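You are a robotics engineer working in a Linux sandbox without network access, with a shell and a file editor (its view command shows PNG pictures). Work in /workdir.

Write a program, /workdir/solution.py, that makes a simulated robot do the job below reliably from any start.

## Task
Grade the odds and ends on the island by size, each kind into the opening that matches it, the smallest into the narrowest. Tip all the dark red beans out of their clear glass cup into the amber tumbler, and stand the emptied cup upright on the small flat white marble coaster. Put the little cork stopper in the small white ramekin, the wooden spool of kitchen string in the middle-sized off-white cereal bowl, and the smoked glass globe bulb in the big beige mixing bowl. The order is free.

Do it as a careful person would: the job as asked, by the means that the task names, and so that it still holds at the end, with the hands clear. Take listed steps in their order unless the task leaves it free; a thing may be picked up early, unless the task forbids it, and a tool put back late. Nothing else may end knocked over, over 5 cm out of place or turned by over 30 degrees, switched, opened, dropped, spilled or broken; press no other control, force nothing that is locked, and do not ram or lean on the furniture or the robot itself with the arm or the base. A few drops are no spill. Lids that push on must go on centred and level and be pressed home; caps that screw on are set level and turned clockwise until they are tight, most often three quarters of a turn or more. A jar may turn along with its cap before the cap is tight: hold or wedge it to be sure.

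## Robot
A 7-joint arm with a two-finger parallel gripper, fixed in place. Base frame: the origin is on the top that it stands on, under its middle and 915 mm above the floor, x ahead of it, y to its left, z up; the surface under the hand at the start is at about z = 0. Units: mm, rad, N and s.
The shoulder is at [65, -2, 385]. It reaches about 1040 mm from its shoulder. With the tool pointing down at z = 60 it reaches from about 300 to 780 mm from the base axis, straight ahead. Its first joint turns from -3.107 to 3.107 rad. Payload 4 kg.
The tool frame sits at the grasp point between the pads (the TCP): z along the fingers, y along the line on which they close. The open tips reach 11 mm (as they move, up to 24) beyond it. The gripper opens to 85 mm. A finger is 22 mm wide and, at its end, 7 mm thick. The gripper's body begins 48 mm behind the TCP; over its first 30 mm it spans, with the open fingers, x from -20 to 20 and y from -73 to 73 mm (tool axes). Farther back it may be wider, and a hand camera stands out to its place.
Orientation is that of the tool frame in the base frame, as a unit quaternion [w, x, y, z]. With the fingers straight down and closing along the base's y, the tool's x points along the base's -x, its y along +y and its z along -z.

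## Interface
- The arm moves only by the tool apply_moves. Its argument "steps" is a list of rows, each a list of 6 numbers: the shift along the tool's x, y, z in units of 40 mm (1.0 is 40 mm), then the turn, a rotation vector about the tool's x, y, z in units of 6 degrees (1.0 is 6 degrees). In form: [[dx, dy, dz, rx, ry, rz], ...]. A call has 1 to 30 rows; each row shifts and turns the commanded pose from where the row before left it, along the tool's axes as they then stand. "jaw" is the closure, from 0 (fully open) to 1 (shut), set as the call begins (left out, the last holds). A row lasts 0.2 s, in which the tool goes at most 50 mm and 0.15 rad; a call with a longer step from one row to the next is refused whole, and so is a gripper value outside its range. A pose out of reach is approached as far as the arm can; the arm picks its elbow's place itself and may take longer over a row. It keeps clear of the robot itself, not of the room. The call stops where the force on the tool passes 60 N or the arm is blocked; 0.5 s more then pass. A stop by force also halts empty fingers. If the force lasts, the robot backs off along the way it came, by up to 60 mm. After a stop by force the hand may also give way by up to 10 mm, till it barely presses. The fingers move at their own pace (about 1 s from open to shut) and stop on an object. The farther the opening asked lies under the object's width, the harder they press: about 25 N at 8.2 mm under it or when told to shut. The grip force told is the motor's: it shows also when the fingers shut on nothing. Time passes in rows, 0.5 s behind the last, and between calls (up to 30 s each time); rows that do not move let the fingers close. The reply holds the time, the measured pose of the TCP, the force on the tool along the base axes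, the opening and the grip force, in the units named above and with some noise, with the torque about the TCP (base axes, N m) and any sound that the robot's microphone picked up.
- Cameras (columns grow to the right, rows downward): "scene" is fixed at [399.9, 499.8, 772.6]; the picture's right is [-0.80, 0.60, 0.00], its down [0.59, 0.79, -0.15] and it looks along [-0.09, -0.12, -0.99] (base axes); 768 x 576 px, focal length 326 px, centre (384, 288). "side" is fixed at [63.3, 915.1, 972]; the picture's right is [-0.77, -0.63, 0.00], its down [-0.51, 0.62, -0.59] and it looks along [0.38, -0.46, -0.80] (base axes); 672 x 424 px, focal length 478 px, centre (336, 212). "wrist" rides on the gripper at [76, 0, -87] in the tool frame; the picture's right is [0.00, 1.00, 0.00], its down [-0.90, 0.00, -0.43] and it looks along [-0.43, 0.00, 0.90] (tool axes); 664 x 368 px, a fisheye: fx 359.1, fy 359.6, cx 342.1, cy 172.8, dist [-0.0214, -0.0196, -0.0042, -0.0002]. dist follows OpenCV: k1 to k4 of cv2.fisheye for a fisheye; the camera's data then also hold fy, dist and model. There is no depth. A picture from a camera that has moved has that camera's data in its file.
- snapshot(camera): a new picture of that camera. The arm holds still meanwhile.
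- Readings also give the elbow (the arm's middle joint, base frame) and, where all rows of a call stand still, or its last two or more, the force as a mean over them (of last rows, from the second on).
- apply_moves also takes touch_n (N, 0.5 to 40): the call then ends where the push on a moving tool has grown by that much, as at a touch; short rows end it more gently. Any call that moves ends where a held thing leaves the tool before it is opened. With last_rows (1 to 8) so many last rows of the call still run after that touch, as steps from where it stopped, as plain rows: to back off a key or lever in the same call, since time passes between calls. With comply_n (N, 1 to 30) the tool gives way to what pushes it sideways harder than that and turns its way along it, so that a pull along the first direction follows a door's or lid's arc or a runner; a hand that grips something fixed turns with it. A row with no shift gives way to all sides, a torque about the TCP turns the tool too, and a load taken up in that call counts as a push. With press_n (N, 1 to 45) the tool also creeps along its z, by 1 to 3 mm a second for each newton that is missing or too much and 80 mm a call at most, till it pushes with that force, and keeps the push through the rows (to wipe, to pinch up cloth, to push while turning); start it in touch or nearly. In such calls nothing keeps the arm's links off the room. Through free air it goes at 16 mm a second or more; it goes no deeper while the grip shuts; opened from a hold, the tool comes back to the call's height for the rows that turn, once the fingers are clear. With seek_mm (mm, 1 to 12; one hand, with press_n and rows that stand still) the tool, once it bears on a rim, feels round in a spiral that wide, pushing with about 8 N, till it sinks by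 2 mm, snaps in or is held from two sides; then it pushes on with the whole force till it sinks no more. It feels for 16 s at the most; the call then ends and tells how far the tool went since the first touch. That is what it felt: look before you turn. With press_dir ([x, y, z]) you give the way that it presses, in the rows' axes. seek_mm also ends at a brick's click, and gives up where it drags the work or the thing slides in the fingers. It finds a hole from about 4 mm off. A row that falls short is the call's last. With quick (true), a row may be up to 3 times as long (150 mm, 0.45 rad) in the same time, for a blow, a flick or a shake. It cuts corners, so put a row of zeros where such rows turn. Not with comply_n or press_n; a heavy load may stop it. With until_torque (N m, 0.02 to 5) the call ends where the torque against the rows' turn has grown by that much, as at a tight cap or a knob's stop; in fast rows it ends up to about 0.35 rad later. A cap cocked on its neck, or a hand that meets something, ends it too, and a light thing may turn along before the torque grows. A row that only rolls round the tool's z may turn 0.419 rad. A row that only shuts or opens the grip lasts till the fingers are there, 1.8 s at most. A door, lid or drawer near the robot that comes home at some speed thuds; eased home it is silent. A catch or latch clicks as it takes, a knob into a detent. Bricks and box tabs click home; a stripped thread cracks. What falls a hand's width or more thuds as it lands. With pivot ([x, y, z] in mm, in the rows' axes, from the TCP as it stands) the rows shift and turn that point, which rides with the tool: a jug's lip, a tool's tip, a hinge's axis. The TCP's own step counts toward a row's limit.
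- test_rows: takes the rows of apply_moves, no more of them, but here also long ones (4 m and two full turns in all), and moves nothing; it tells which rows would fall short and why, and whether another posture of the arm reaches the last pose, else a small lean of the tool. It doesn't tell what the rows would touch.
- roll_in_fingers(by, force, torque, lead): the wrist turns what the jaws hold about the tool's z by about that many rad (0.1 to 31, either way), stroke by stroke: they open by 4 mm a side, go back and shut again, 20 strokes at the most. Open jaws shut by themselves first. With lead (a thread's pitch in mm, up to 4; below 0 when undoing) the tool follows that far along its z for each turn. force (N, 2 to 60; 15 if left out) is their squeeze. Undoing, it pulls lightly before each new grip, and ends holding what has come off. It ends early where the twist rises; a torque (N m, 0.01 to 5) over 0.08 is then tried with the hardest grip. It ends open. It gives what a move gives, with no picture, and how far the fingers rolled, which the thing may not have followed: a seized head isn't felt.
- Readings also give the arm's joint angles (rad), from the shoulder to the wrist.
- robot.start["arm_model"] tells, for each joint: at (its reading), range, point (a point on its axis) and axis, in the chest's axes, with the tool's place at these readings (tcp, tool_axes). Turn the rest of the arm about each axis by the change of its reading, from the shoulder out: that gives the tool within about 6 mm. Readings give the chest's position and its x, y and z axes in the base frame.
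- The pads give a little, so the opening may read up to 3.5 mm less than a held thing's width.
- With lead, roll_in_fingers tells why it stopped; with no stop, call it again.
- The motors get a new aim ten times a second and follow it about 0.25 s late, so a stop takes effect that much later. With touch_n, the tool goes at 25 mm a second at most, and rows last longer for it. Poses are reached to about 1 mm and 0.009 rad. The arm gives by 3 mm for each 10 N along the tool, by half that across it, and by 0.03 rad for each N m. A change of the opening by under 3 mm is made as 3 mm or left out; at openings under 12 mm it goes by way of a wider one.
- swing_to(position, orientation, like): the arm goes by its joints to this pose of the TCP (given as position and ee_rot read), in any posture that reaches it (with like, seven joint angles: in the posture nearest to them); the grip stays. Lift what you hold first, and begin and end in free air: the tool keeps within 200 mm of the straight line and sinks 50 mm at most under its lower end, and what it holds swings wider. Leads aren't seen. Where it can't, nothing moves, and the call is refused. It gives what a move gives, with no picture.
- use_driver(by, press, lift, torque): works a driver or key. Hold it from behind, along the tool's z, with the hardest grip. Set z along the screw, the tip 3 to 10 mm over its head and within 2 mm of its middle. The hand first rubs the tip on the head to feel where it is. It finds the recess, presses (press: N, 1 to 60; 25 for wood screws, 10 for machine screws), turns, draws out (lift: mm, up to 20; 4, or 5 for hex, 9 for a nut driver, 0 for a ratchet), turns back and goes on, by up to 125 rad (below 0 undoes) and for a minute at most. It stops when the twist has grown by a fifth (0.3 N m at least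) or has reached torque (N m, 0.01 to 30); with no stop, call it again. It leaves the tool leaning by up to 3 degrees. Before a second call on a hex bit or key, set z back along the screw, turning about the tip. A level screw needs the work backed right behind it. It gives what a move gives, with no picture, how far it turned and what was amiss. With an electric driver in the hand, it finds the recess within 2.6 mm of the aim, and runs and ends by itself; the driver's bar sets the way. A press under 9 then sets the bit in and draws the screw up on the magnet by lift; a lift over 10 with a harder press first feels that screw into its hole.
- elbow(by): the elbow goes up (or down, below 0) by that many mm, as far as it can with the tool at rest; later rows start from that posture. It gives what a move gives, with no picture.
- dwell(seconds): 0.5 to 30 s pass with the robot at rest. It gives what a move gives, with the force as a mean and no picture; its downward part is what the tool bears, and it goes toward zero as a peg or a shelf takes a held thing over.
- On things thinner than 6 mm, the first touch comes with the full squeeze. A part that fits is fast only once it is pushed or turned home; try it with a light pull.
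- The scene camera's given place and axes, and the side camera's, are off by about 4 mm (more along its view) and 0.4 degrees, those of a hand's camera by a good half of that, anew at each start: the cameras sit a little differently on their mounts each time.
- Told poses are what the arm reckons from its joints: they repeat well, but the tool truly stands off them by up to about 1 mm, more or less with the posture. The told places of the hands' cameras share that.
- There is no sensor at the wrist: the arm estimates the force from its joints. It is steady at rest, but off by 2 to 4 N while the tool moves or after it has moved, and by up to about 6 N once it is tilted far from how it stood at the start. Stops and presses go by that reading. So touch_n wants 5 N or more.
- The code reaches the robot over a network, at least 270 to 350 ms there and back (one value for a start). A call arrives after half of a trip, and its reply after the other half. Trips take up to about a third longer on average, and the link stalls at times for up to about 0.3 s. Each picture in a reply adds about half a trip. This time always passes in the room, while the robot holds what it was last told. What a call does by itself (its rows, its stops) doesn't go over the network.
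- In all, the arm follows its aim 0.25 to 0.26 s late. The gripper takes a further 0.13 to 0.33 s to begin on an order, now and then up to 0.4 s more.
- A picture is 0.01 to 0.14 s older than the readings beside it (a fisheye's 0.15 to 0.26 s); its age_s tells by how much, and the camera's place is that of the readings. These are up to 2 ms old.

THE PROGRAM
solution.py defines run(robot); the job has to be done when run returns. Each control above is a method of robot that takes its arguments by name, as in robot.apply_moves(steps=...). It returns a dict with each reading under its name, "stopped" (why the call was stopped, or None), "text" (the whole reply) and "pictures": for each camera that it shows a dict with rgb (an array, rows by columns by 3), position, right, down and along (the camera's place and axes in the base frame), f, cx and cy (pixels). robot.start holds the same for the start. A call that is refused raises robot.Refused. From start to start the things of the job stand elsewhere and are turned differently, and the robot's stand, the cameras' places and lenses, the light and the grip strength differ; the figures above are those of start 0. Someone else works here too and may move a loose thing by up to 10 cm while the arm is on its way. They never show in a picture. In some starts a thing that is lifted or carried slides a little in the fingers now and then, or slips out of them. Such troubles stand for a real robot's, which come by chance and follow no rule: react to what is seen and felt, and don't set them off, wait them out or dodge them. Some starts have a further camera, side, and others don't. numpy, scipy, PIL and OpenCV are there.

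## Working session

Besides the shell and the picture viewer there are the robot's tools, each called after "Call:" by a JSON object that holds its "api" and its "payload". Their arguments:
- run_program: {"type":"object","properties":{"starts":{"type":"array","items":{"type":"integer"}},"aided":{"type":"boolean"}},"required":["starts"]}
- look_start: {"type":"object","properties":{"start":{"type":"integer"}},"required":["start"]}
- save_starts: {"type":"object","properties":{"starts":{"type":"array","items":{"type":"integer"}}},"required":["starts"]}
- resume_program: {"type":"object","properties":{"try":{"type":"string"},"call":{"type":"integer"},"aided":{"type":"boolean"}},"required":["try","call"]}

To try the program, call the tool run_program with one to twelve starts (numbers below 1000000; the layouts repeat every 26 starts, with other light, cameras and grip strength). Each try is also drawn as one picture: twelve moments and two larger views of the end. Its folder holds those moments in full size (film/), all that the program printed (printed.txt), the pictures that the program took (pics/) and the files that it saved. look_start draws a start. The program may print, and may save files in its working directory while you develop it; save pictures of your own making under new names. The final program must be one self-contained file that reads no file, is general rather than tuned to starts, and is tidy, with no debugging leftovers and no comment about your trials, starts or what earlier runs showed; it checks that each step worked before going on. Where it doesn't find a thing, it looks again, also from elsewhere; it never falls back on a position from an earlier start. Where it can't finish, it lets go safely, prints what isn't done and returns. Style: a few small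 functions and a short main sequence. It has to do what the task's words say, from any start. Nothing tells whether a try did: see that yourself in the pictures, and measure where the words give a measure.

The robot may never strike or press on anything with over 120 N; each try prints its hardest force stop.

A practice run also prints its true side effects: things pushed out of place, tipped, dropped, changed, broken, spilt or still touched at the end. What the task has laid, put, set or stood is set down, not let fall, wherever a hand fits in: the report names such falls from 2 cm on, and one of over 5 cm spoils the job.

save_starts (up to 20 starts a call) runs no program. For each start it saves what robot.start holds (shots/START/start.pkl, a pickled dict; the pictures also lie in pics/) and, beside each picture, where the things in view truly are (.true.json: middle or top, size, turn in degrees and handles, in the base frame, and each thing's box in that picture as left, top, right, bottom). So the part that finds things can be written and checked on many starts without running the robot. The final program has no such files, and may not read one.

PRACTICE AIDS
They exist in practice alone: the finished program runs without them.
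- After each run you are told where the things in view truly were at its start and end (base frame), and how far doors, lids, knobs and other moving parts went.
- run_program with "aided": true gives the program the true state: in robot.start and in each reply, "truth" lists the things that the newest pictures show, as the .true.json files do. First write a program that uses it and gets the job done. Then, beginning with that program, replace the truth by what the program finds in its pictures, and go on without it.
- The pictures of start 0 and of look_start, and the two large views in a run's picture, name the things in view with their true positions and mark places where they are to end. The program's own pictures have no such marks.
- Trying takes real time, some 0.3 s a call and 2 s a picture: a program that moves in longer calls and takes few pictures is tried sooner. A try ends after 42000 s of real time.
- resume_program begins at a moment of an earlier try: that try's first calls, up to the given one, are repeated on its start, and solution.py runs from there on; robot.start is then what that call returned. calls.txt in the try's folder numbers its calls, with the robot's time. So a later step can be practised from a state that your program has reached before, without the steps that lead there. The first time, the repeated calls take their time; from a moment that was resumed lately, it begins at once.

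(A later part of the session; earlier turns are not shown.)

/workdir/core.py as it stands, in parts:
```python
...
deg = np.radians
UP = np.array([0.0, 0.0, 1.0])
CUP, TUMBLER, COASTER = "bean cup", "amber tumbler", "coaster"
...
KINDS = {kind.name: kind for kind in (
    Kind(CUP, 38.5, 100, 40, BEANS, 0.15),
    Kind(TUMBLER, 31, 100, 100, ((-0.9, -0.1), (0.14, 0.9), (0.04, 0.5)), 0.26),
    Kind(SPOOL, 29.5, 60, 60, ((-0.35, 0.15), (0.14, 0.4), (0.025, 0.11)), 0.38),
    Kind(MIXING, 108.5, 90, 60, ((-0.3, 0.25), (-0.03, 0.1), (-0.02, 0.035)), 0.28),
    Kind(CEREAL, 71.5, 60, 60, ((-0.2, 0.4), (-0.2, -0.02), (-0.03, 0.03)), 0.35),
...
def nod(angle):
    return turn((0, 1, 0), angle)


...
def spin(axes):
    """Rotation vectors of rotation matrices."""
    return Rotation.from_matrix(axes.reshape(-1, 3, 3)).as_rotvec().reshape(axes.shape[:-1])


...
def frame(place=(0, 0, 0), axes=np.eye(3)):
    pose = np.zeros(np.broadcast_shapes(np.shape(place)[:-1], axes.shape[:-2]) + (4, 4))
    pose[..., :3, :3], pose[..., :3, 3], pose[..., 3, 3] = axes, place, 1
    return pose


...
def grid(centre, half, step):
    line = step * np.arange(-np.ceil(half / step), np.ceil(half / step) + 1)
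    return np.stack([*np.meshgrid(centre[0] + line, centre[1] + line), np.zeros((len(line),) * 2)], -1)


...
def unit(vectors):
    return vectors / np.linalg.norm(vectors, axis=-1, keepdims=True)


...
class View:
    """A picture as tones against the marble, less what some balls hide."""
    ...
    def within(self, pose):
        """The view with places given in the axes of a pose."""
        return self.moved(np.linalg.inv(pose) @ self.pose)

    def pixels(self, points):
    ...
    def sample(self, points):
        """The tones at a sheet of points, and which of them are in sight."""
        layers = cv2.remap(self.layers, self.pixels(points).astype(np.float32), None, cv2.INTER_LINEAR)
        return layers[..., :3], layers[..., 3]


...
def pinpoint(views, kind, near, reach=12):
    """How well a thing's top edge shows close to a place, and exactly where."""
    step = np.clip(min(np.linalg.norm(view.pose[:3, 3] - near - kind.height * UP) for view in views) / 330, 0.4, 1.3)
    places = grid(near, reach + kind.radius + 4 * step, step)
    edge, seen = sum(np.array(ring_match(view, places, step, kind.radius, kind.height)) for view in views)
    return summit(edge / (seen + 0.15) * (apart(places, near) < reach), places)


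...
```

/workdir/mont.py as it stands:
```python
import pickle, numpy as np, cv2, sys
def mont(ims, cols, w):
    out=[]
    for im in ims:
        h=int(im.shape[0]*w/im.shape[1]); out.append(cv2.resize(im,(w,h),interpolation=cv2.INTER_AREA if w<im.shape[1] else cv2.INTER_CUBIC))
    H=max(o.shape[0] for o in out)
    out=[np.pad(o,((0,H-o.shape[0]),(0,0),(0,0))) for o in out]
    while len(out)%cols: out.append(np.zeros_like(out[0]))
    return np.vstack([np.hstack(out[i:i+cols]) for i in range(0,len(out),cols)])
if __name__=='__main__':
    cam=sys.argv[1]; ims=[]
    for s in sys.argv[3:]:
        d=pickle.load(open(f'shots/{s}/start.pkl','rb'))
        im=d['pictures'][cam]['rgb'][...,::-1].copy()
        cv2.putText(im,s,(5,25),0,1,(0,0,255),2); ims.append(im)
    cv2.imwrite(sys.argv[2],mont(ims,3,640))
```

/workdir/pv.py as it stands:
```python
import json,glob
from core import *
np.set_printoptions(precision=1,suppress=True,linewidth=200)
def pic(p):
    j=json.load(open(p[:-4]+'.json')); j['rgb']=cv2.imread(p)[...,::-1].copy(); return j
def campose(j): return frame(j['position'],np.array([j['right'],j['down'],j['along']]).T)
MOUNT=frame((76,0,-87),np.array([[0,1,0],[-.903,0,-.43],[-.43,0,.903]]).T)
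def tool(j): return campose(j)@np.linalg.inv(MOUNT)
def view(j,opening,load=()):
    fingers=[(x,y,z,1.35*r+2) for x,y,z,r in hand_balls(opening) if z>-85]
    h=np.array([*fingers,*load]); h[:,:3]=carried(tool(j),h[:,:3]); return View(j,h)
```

View /workdir/v/b.png

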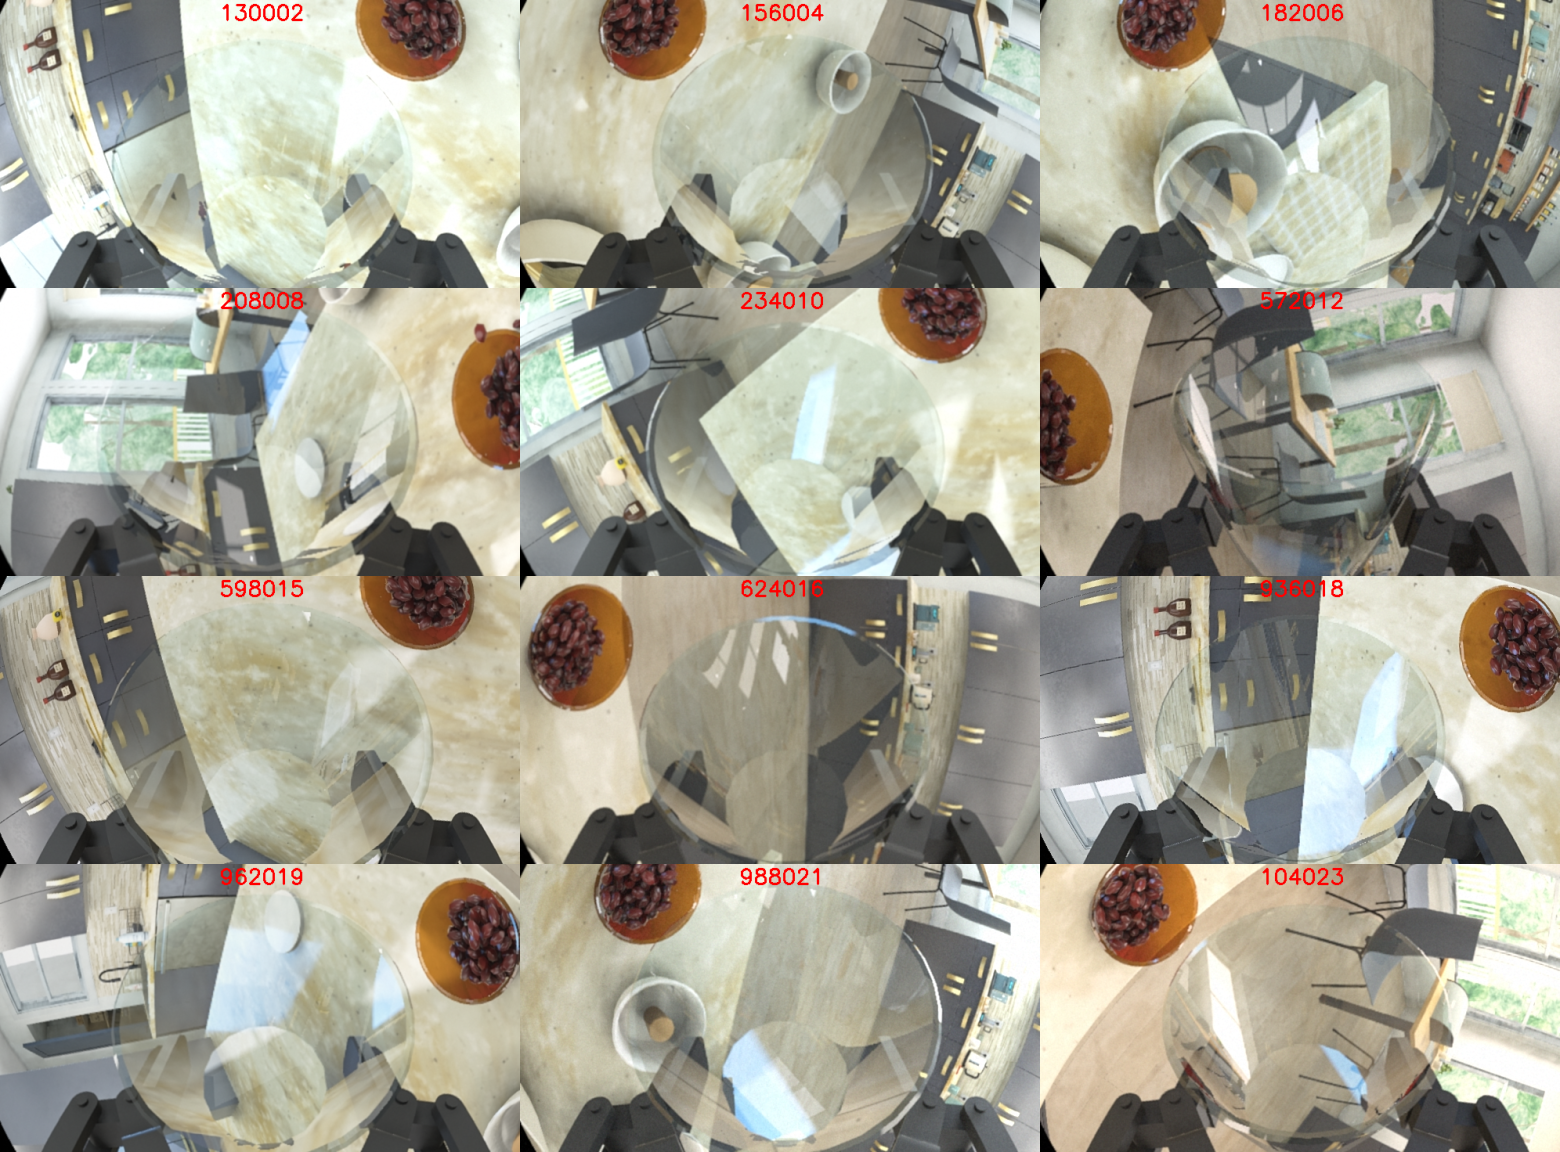

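View /workdir/v/a.png

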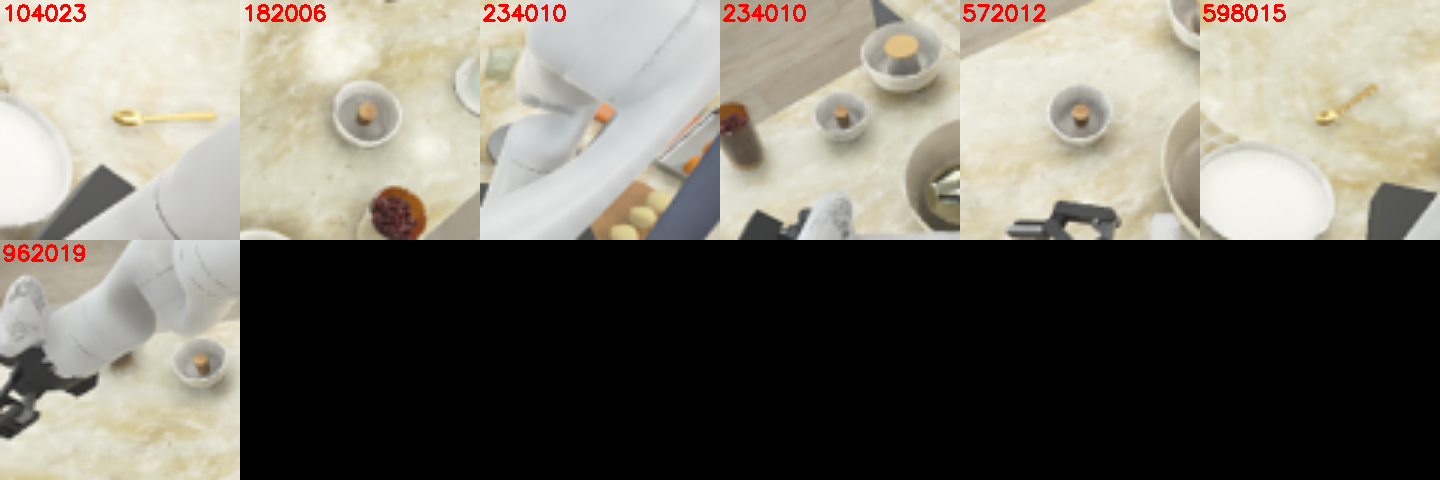

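View /workdir/v/end_scene.png

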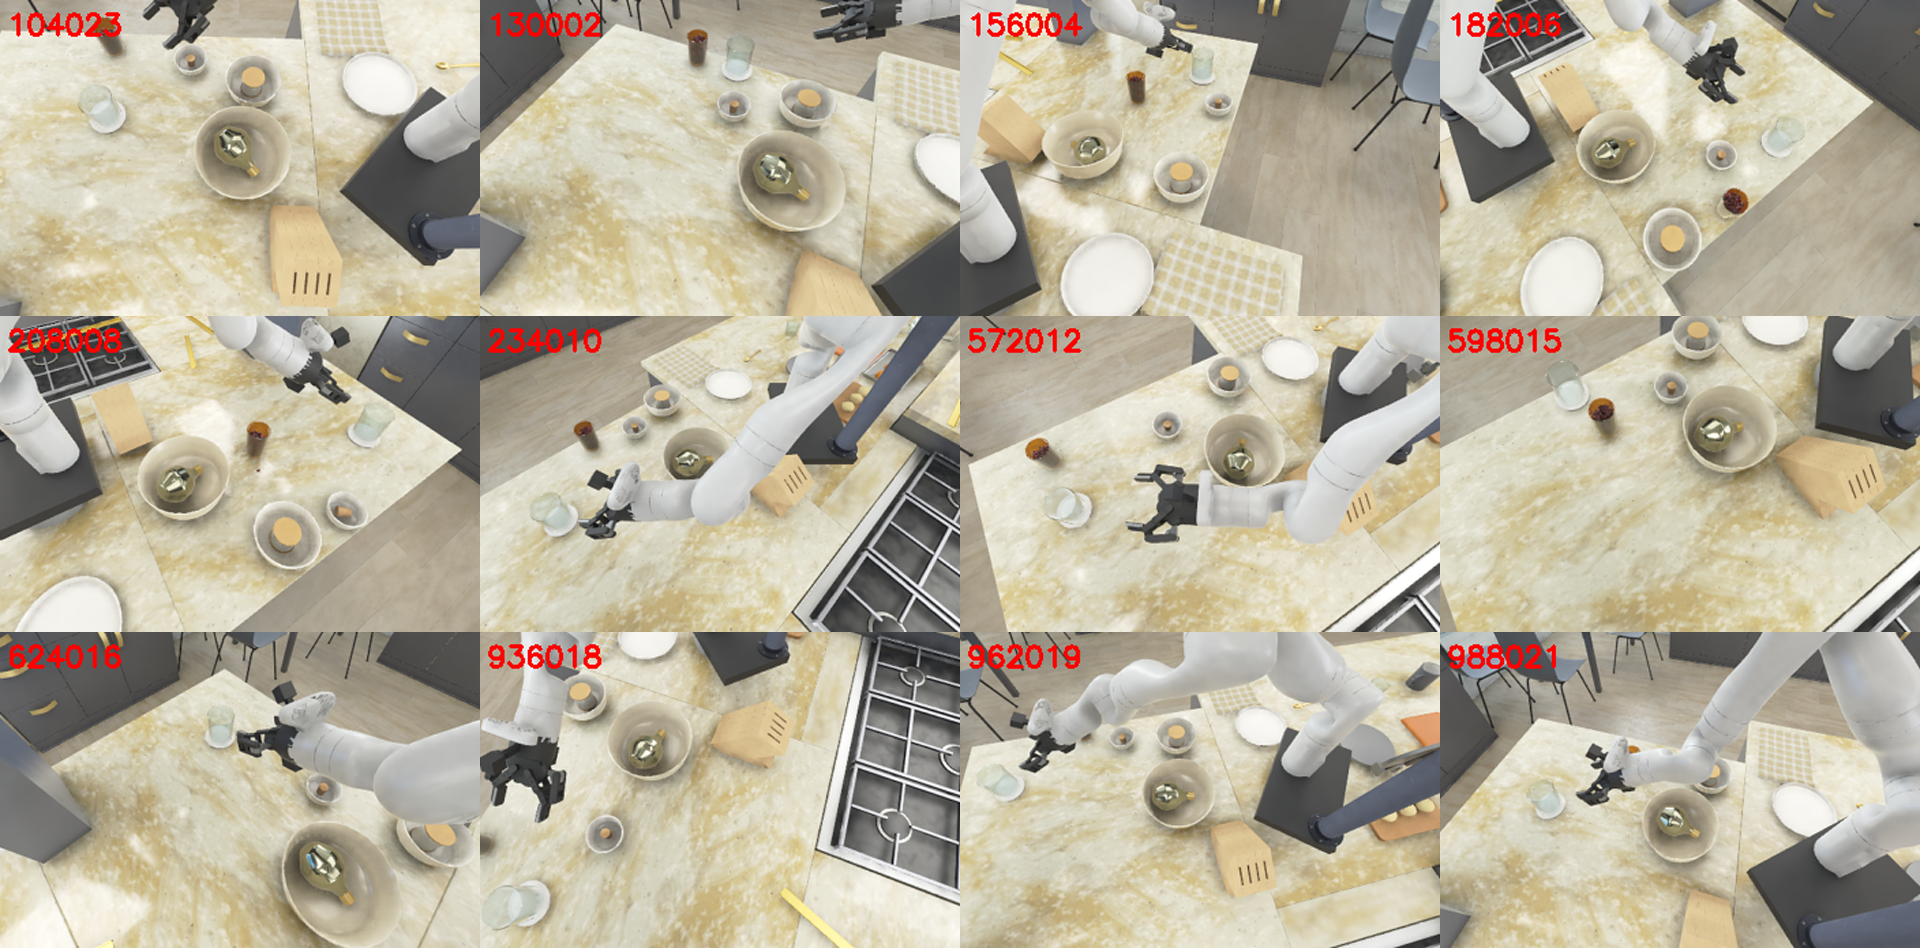

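View /workdir/v/end_last.png

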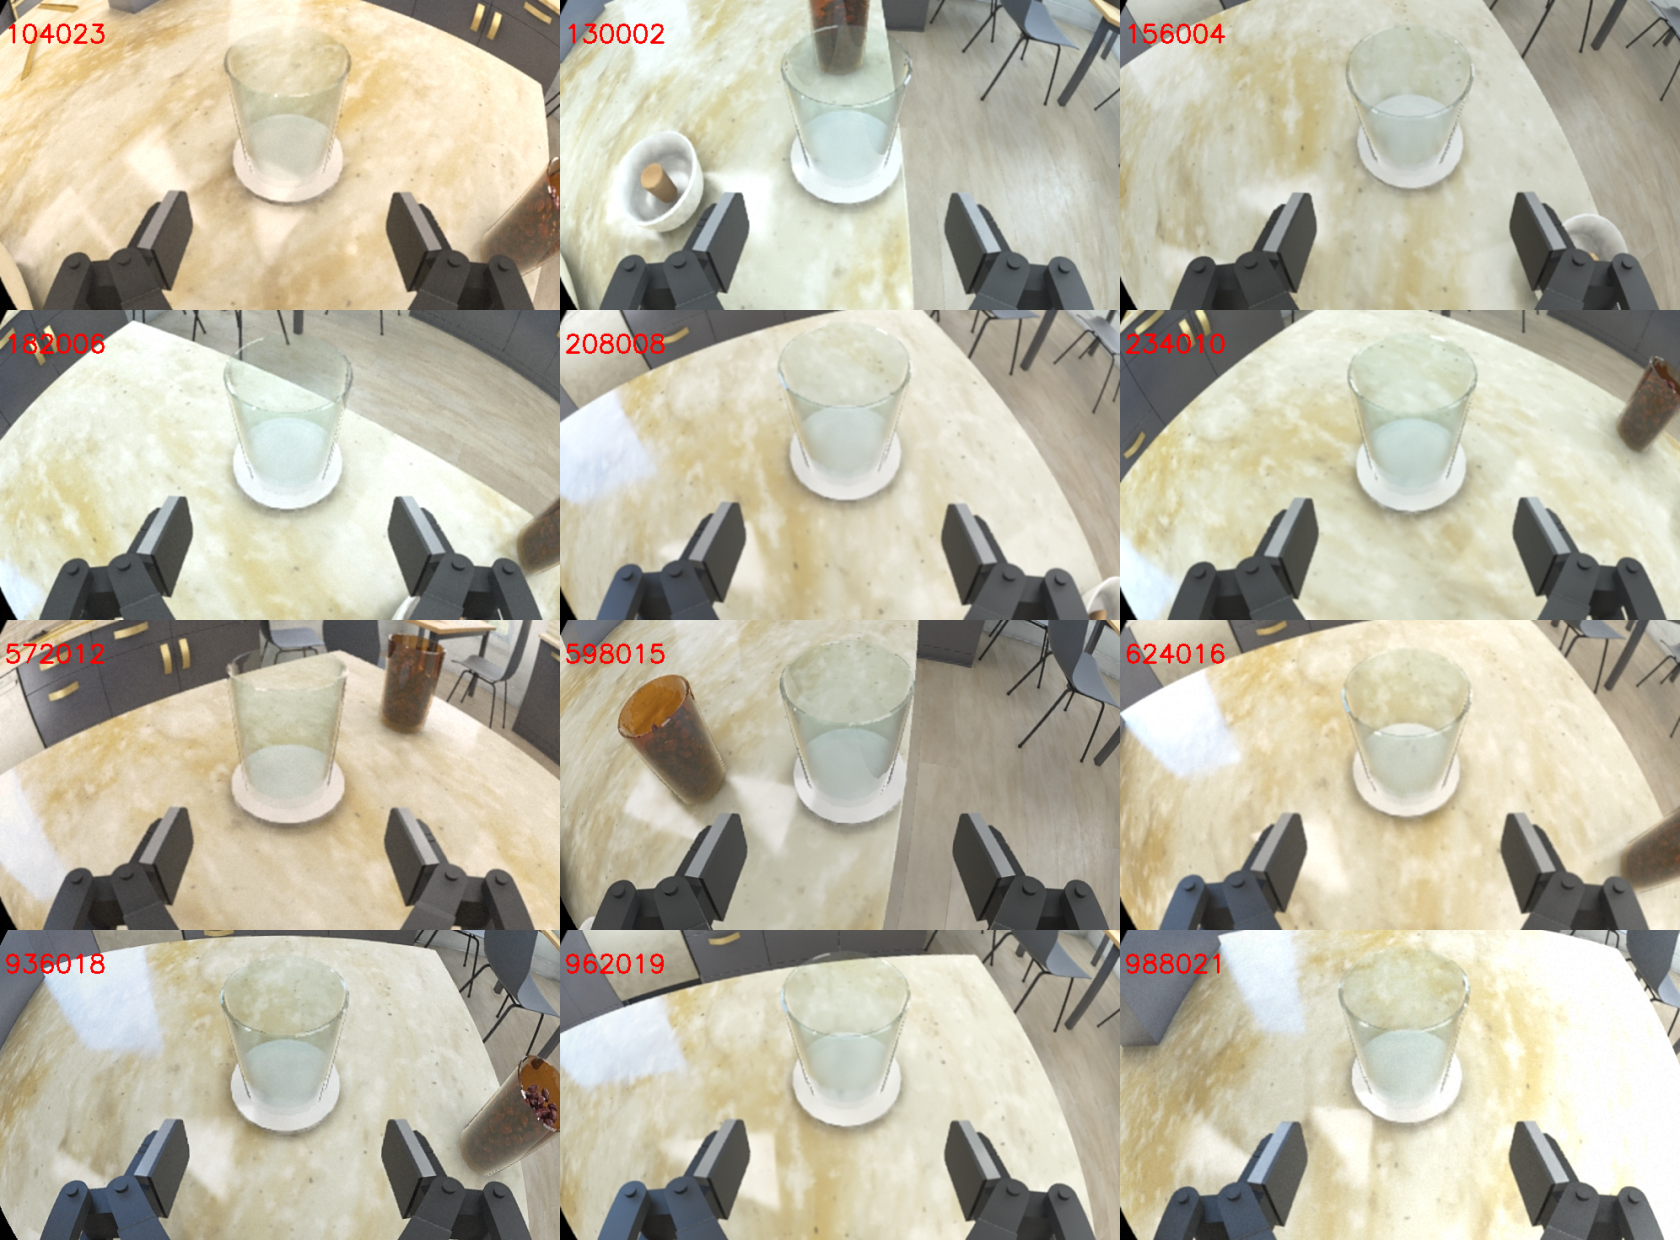

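```bash
cd /workdir && cat > around.py <<'E'
from pv import *
from mont import mont
T={130002:(823,192),156004:(555,390),182006:(459,-487),208008:(534,-172),234010:(775,96),572012:(846,512),598015:(624,324),624016:(723,230),936018:(865,359),962019:(792,171),988021:(599,353),104023:(823,320)}
ims=[]
for s,t in T.items():
    for cam in ('scene','side'):
        fs=sorted(glob.glob(f'runs/054_start{s}/pics/*_{cam}.png'))
        if not fs: continue
        j=pic(fs[-1]); v=View(j)
        im=cv2.imread(sorted(glob.glob(f'runs/054_start{s}/film/*.png'))[-1]) if cam=='scene' else cv2.imread(fs[-1])
        if im.shape!=j['rgb'].shape: im=cv2.resize(im,j['rgb'].shape[1::-1])
        px=v.pixels(grid(t,200,1.25)).astype(np.float32)
        c=cv2.remap(im,px,None,cv2.INTER_CUBIC); cv2.putText(c,f'{s} {cam}',(2,18),0,.6,(255,0,0),2); ims.append(c)
cv2.imwrite('v/b.png',mont(ims,6,321))
fs=sorted(glob.glob('runs/054_start208008/pics/*_wrist.png'))
cv2.imwrite('v/a.png',cv2.resize(cv2.imread(fs[-4])[:240,440:],None,fx=3,fy=3))
E
python around.py
```

```text
(no output)
```

View /workdir/v/b.png

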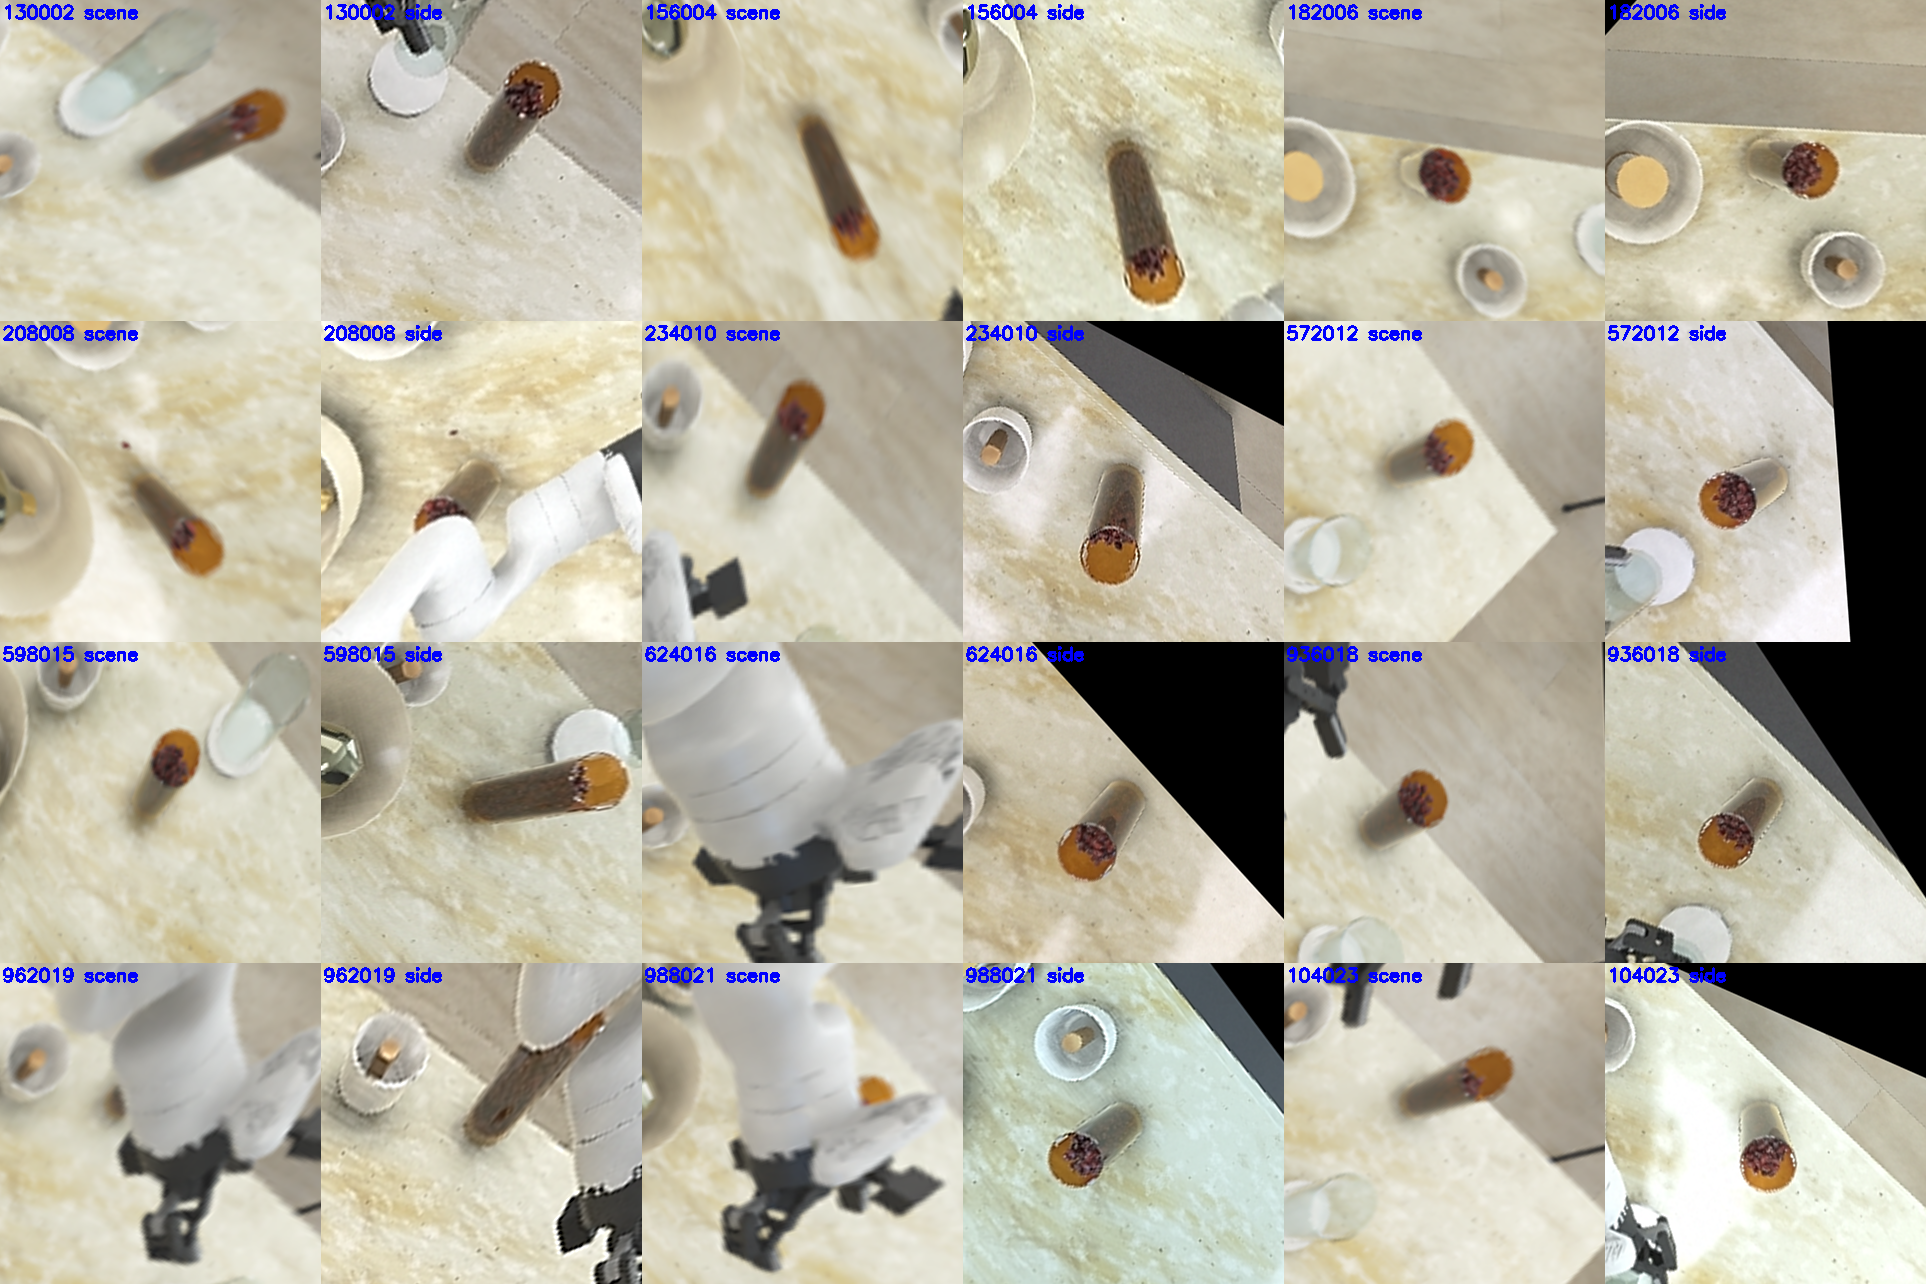

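View /workdir/v/a.png

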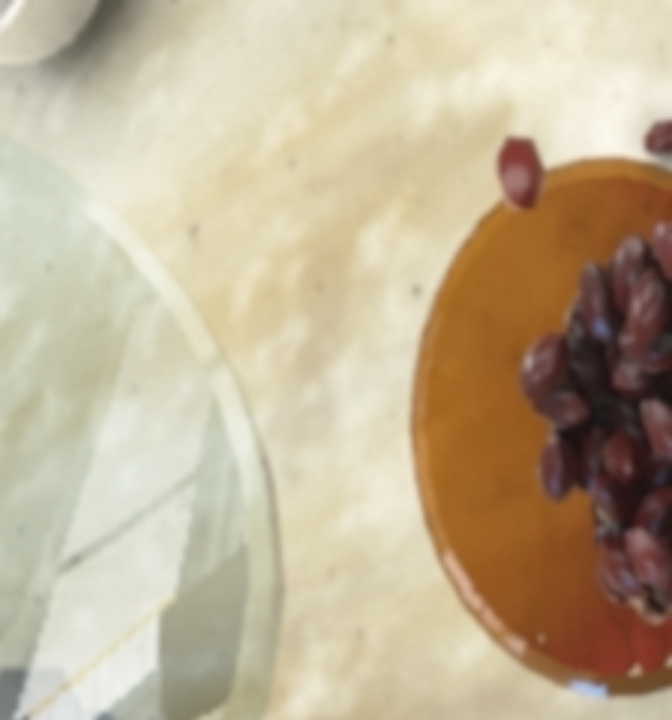

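```bash
cd /workdir && cmp solution.py core.py && cmp solution.py runs/054_start208008/solution.py && cp solution.py solution_v9.py && cat > lipoff.py <<'E'
import sys
from pv import *
from scipy.optimize import minimize
def circle_score(v,centre,axes,r):
    a=np.linspace(0,2*np.pi,180,endpoint=False); d=np.cos(a)[:,None]*axes[:,0]+np.sin(a)[:,None]*axes[:,1]
    pts=centre+(r+np.array([-.6,.6]))[:,None,None]*d
    t,s=v.sample(pts); g=np.linalg.norm((t[1]-t[0])*[1,1.5,2],axis=-1)
    return (np.tanh(g/.08)*s.min(0)).sum()/(s.min(0).sum()+10)
for d in sorted(sum((glob.glob(f'runs/{b}_start*') for b in sys.argv[1:]),[])):
    fs=sorted(glob.glob(d+'/pics/*_wrist.png')); k=-5 if '054' in d else -4
    j=pic(fs[k]); j0=pic(fs[k-1]); T=tool(j); T0=tool(j0)
    w=spin(T[:3,:3]@T0[:3,:3].T); ang=np.degrees(np.linalg.norm(w))
    if abs(ang-14)>2: print(d,'skip',round(ang)); continue
    lat=unit(w*(1,1,0)); fwd=np.cross(lat,UP); A=np.c_[fwd,lat,UP]; C=A@nod(deg(86))
    v=view(j,74)
    best=(-1,)
    for h in np.arange(20,66,1.):
        F=frame(T[:3,3]+(h-100)*C[:,2],C); s,p=pinpoint([v.within(F)],KINDS[CUP],0*UP,10)
        if s>best[0]: best=(s,h,(F@frame(p+100*UP))[:3,3])
    lip=best[2]+38.5*C[:,0]
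    near=(lip+12*fwd)*(1,1,0); s,p=pinpoint([v],KINDS[TUMBLER],near,14); s0,p0=pinpoint([view(j0,74)],KINDS[TUMBLER],near,14)
    sgn=np.sign(lat@T[:3,2]); e=(lip-p-100*UP)@A*(1,sgn,1)
    print(d[5:],f'cup {best[0]:.2f} h{best[1]:.0f} tum {s:.2f}','lip fwd/away/up',e,'two looks',((p-p0)@A*(1,sgn,1))[:2],'side',round(np.degrees(np.arccos(np.clip(unit(T[:3,2]-C[:,2]*(C[:,2]@T[:3,2]))@C[:,0],-1,1)))))
E
python lipoff.py 046 049 053 054
```

```text
046_start167532 cup 0.27 h48 tum 0.49 lip fwd/away/up [-13.7   3.3   4.4] two looks [-1.  -1.1] side 42
046_start278899 cup 0.31 h51 tum 0.74 lip fwd/away/up [-12.5  -0.6   8.3] two looks [-0.6  0.6] side 78
runs/046_start380257 skip 17
046_start491626 cup 0.29 h50 tum 0.65 lip fwd/away/up [-10.8  -1.4  10. ] two looks [-1.3  0.5] side 65
046_start502988 cup 0.35 h53 tum 0.56 lip fwd/away/up [-7.1  2.  10.7] two looks [-1.1  0.3] side 65
046_start613349 cup 0.31 h55 tum 0.49 lip fwd/away/up [-11.1   4.5   5.7] two looks [ 0.5 -0.7] side 42
046_start623079 cup 0.48 h56 tum 0.56 lip fwd/away/up [-8.3 -0.8  7.6] two looks [-0.1 -0.4] side 52
046_start724713 cup 0.53 h56 tum 0.39 lip fwd/away/up [-6.6 -0.4  9.1] two looks [-0.7  0. ] side 65
046_start734442 cup 0.39 h39 tum 0.58 lip fwd/away/up [-6.6  1.3  8.5] two looks [-1.4  0.1] side 52
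046_start835074 cup 0.42 h43 tum 0.58 lip fwd/away/up [-18.4   2.8   2.9] two looks [-0.5 -0.9] side 42
046_start845808 cup 0.51 h54 tum 0.59 lip fwd/away/up [-10.8   1.2   5.6] two looks [-0.2 -1.3] side 42
046_start956170 cup 0.36 h31 tum 0.78 lip fwd/away/up [-12.8   2.2   7.5] two looks [-0.   0.2] side 52
runs/049_start260000 skip 0
049_start286002 cup 0.38 h56 tum 0.58 lip fwd/away/up [-10.5  -1.4   9.3] two looks [ 0.3 -0.3] side 42
049_start312004 cup 0.38 h54 tum 0.44 lip fwd/away/up [-8.4  0.7 11. ] two looks [ 0.  -0.1] side 42
049_start338006 cup 0.39 h53 tum 0.59 lip fwd/away/up [-9.6  0.1 11.5] two looks [-0.2 -0.1] side 42
049_start364008 cup 0.38 h51 tum 0.50 lip fwd/away/up [-9.3 -2.6 10.8] two looks [-2.3  0.1] side 65
049_start390010 cup 0.47 h56 tum 0.62 lip fwd/away/up [-8.4  0.5  6.1] two looks [-0.9  0.7] side 65
049_start416012 cup 0.39 h56 tum 0.50 lip fwd/away/up [-11.6   2.1   7.3] two looks [ 0.6 -1.5] side 90
049_start442014 cup 0.30 h50 tum 0.51 lip fwd/away/up [-15.4  -0.5   2.8] two looks [ 1.4 -0.6] side 78
049_start468016 cup 0.33 h55 tum 0.64 lip fwd/away/up [-9.6 -1.   8.3] two looks [-0.7 -1.4] side 42
049_start494018 cup 0.33 h60 tum 0.37 lip fwd/away/up [-5.1 -1.4 12.3] two looks [-1.5 -2.2] side 78
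049_start520020 cup 0.38 h56 tum 0.65 lip fwd/away/up [-9.9 -3.8  9. ] two looks [-0.9  0.3] side 52
049_start546022 cup 0.39 h42 tum 0.57 lip fwd/away/up [-13.4  -3.    7.8] two looks [-1.   1.1] side 90
053_start650000 cup 0.34 h39 tum 0.75 lip fwd/away/up [-14.4   5.6   4.6] two looks [0.9 0.8] side 65
053_start650001 cup 0.44 h52 tum 0.59 lip fwd/away/up [-13.7   0.8   7.6] two looks [ 1.1 -0.7] side 42
053_start676003 cup 0.47 h54 tum 0.53 lip fwd/away/up [-9.  -3.5  8.2] two looks [-0.7  0.8] side 65
053_start702005 cup 0.35 h56 tum 0.71 lip fwd/away/up [-10.6  -0.1   7.5] two looks [-0.5 -0.3] side 65
053_start728007 cup 0.39 h56 tum 0.51 lip fwd/away/up [-11.   -1.    6.2] two looks [-0.3 -1.1] side 42
053_start754009 cup 0.34 h46 tum 0.60 lip fwd/away/up [-12.    0.7   4. ] two looks [ 0.2 -0.6] side 42
053_start780011 cup 0.41 h51 tum 0.64 lip fwd/away/up [-10.8  -3.    6.7] two looks [-1.2 -0.1] side 41
053_start806013 cup 0.46 h42 tum 0.57 lip fwd/away/up [-15.4   2.3   5.4] two looks [-0.3 -0.3] side 42
053_start832014 cup 0.41 h52 tum 0.57 lip fwd/away/up [-7.8  0.3  9.3] two looks [-0.1  0.2] side 42
053_start858017 cup 0.36 h54 tum 0.53 lip fwd/away/up [-15.6   3.3   4.6] two looks [ 1.1 -1.4] side 78
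runs/053_start884020 skip 0
053_start910022 cup 0.42 h58 tum 0.63 lip fwd/away/up [-3.5  4.3  7.6] two looks [-0.8  1.8] side 90
054_start104023 cup 0.42 h49 tum 0.66 lip fwd/away/up [-13.7   0.7   3.2] two looks [-1.6 -0.9] side 52
054_start130002 cup 0.37 h54 tum 0.65 lip fwd/away/up [-7.6  2.1 10.4] two looks [-1.4 -0.3] side 42
054_start156004 cup 0.43 h49 tum 0.60 lip fwd/away/up [-10.1   2.4   7.6] two looks [-0.3 -1. ] side 42
054_start182006 cup 0.42 h54 tum 0.58 lip fwd/away/up [-10.5   0.6   6.8] two looks [-0.6 -1.6] side 42
054_start208008 cup 0.37 h55 tum 0.57 lip fwd/away/up [-3.2 -1.9 10.7] two looks [-1.2  2.4] side 78
054_start234010 cup 0.43 h54 tum 0.50 lip fwd/away/up [-10.7   0.7   6. ] two looks [ 0.1 -0.2] side 42
054_start572012 cup 0.35 h53 tum 0.45 lip fwd/away/up [-11.7   0.9   7.5] two looks [-0.5  0.1] side 90
054_start598015 cup 0.38 h60 tum 0.54 lip fwd/away/up [-6.   1.1 11.2] two looks [-2.   0.2] side 42
054_start624016 cup 0.47 h52 tum 0.69 lip fwd/away/up [-13.5   3.8   4.2] two looks [ 0.3 -0.3] side 65
054_start936018 cup 0.31 h52 tum 0.54 lip fwd/away/up [-6.6  0.7  8.7] two looks [-1.9  0.7] side 65
054_start962019 cup 0.32 h48 tum 0.68 lip fwd/away/up [-8.6 -1.6 10. ] two looks [-0.4  0.9] side 65
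054_start988021 cup 0.41 h56 tum 0.63 lip fwd/away/up [-8.5 -1.   8.3] two looks [-0.7 -0. ] side 42
```

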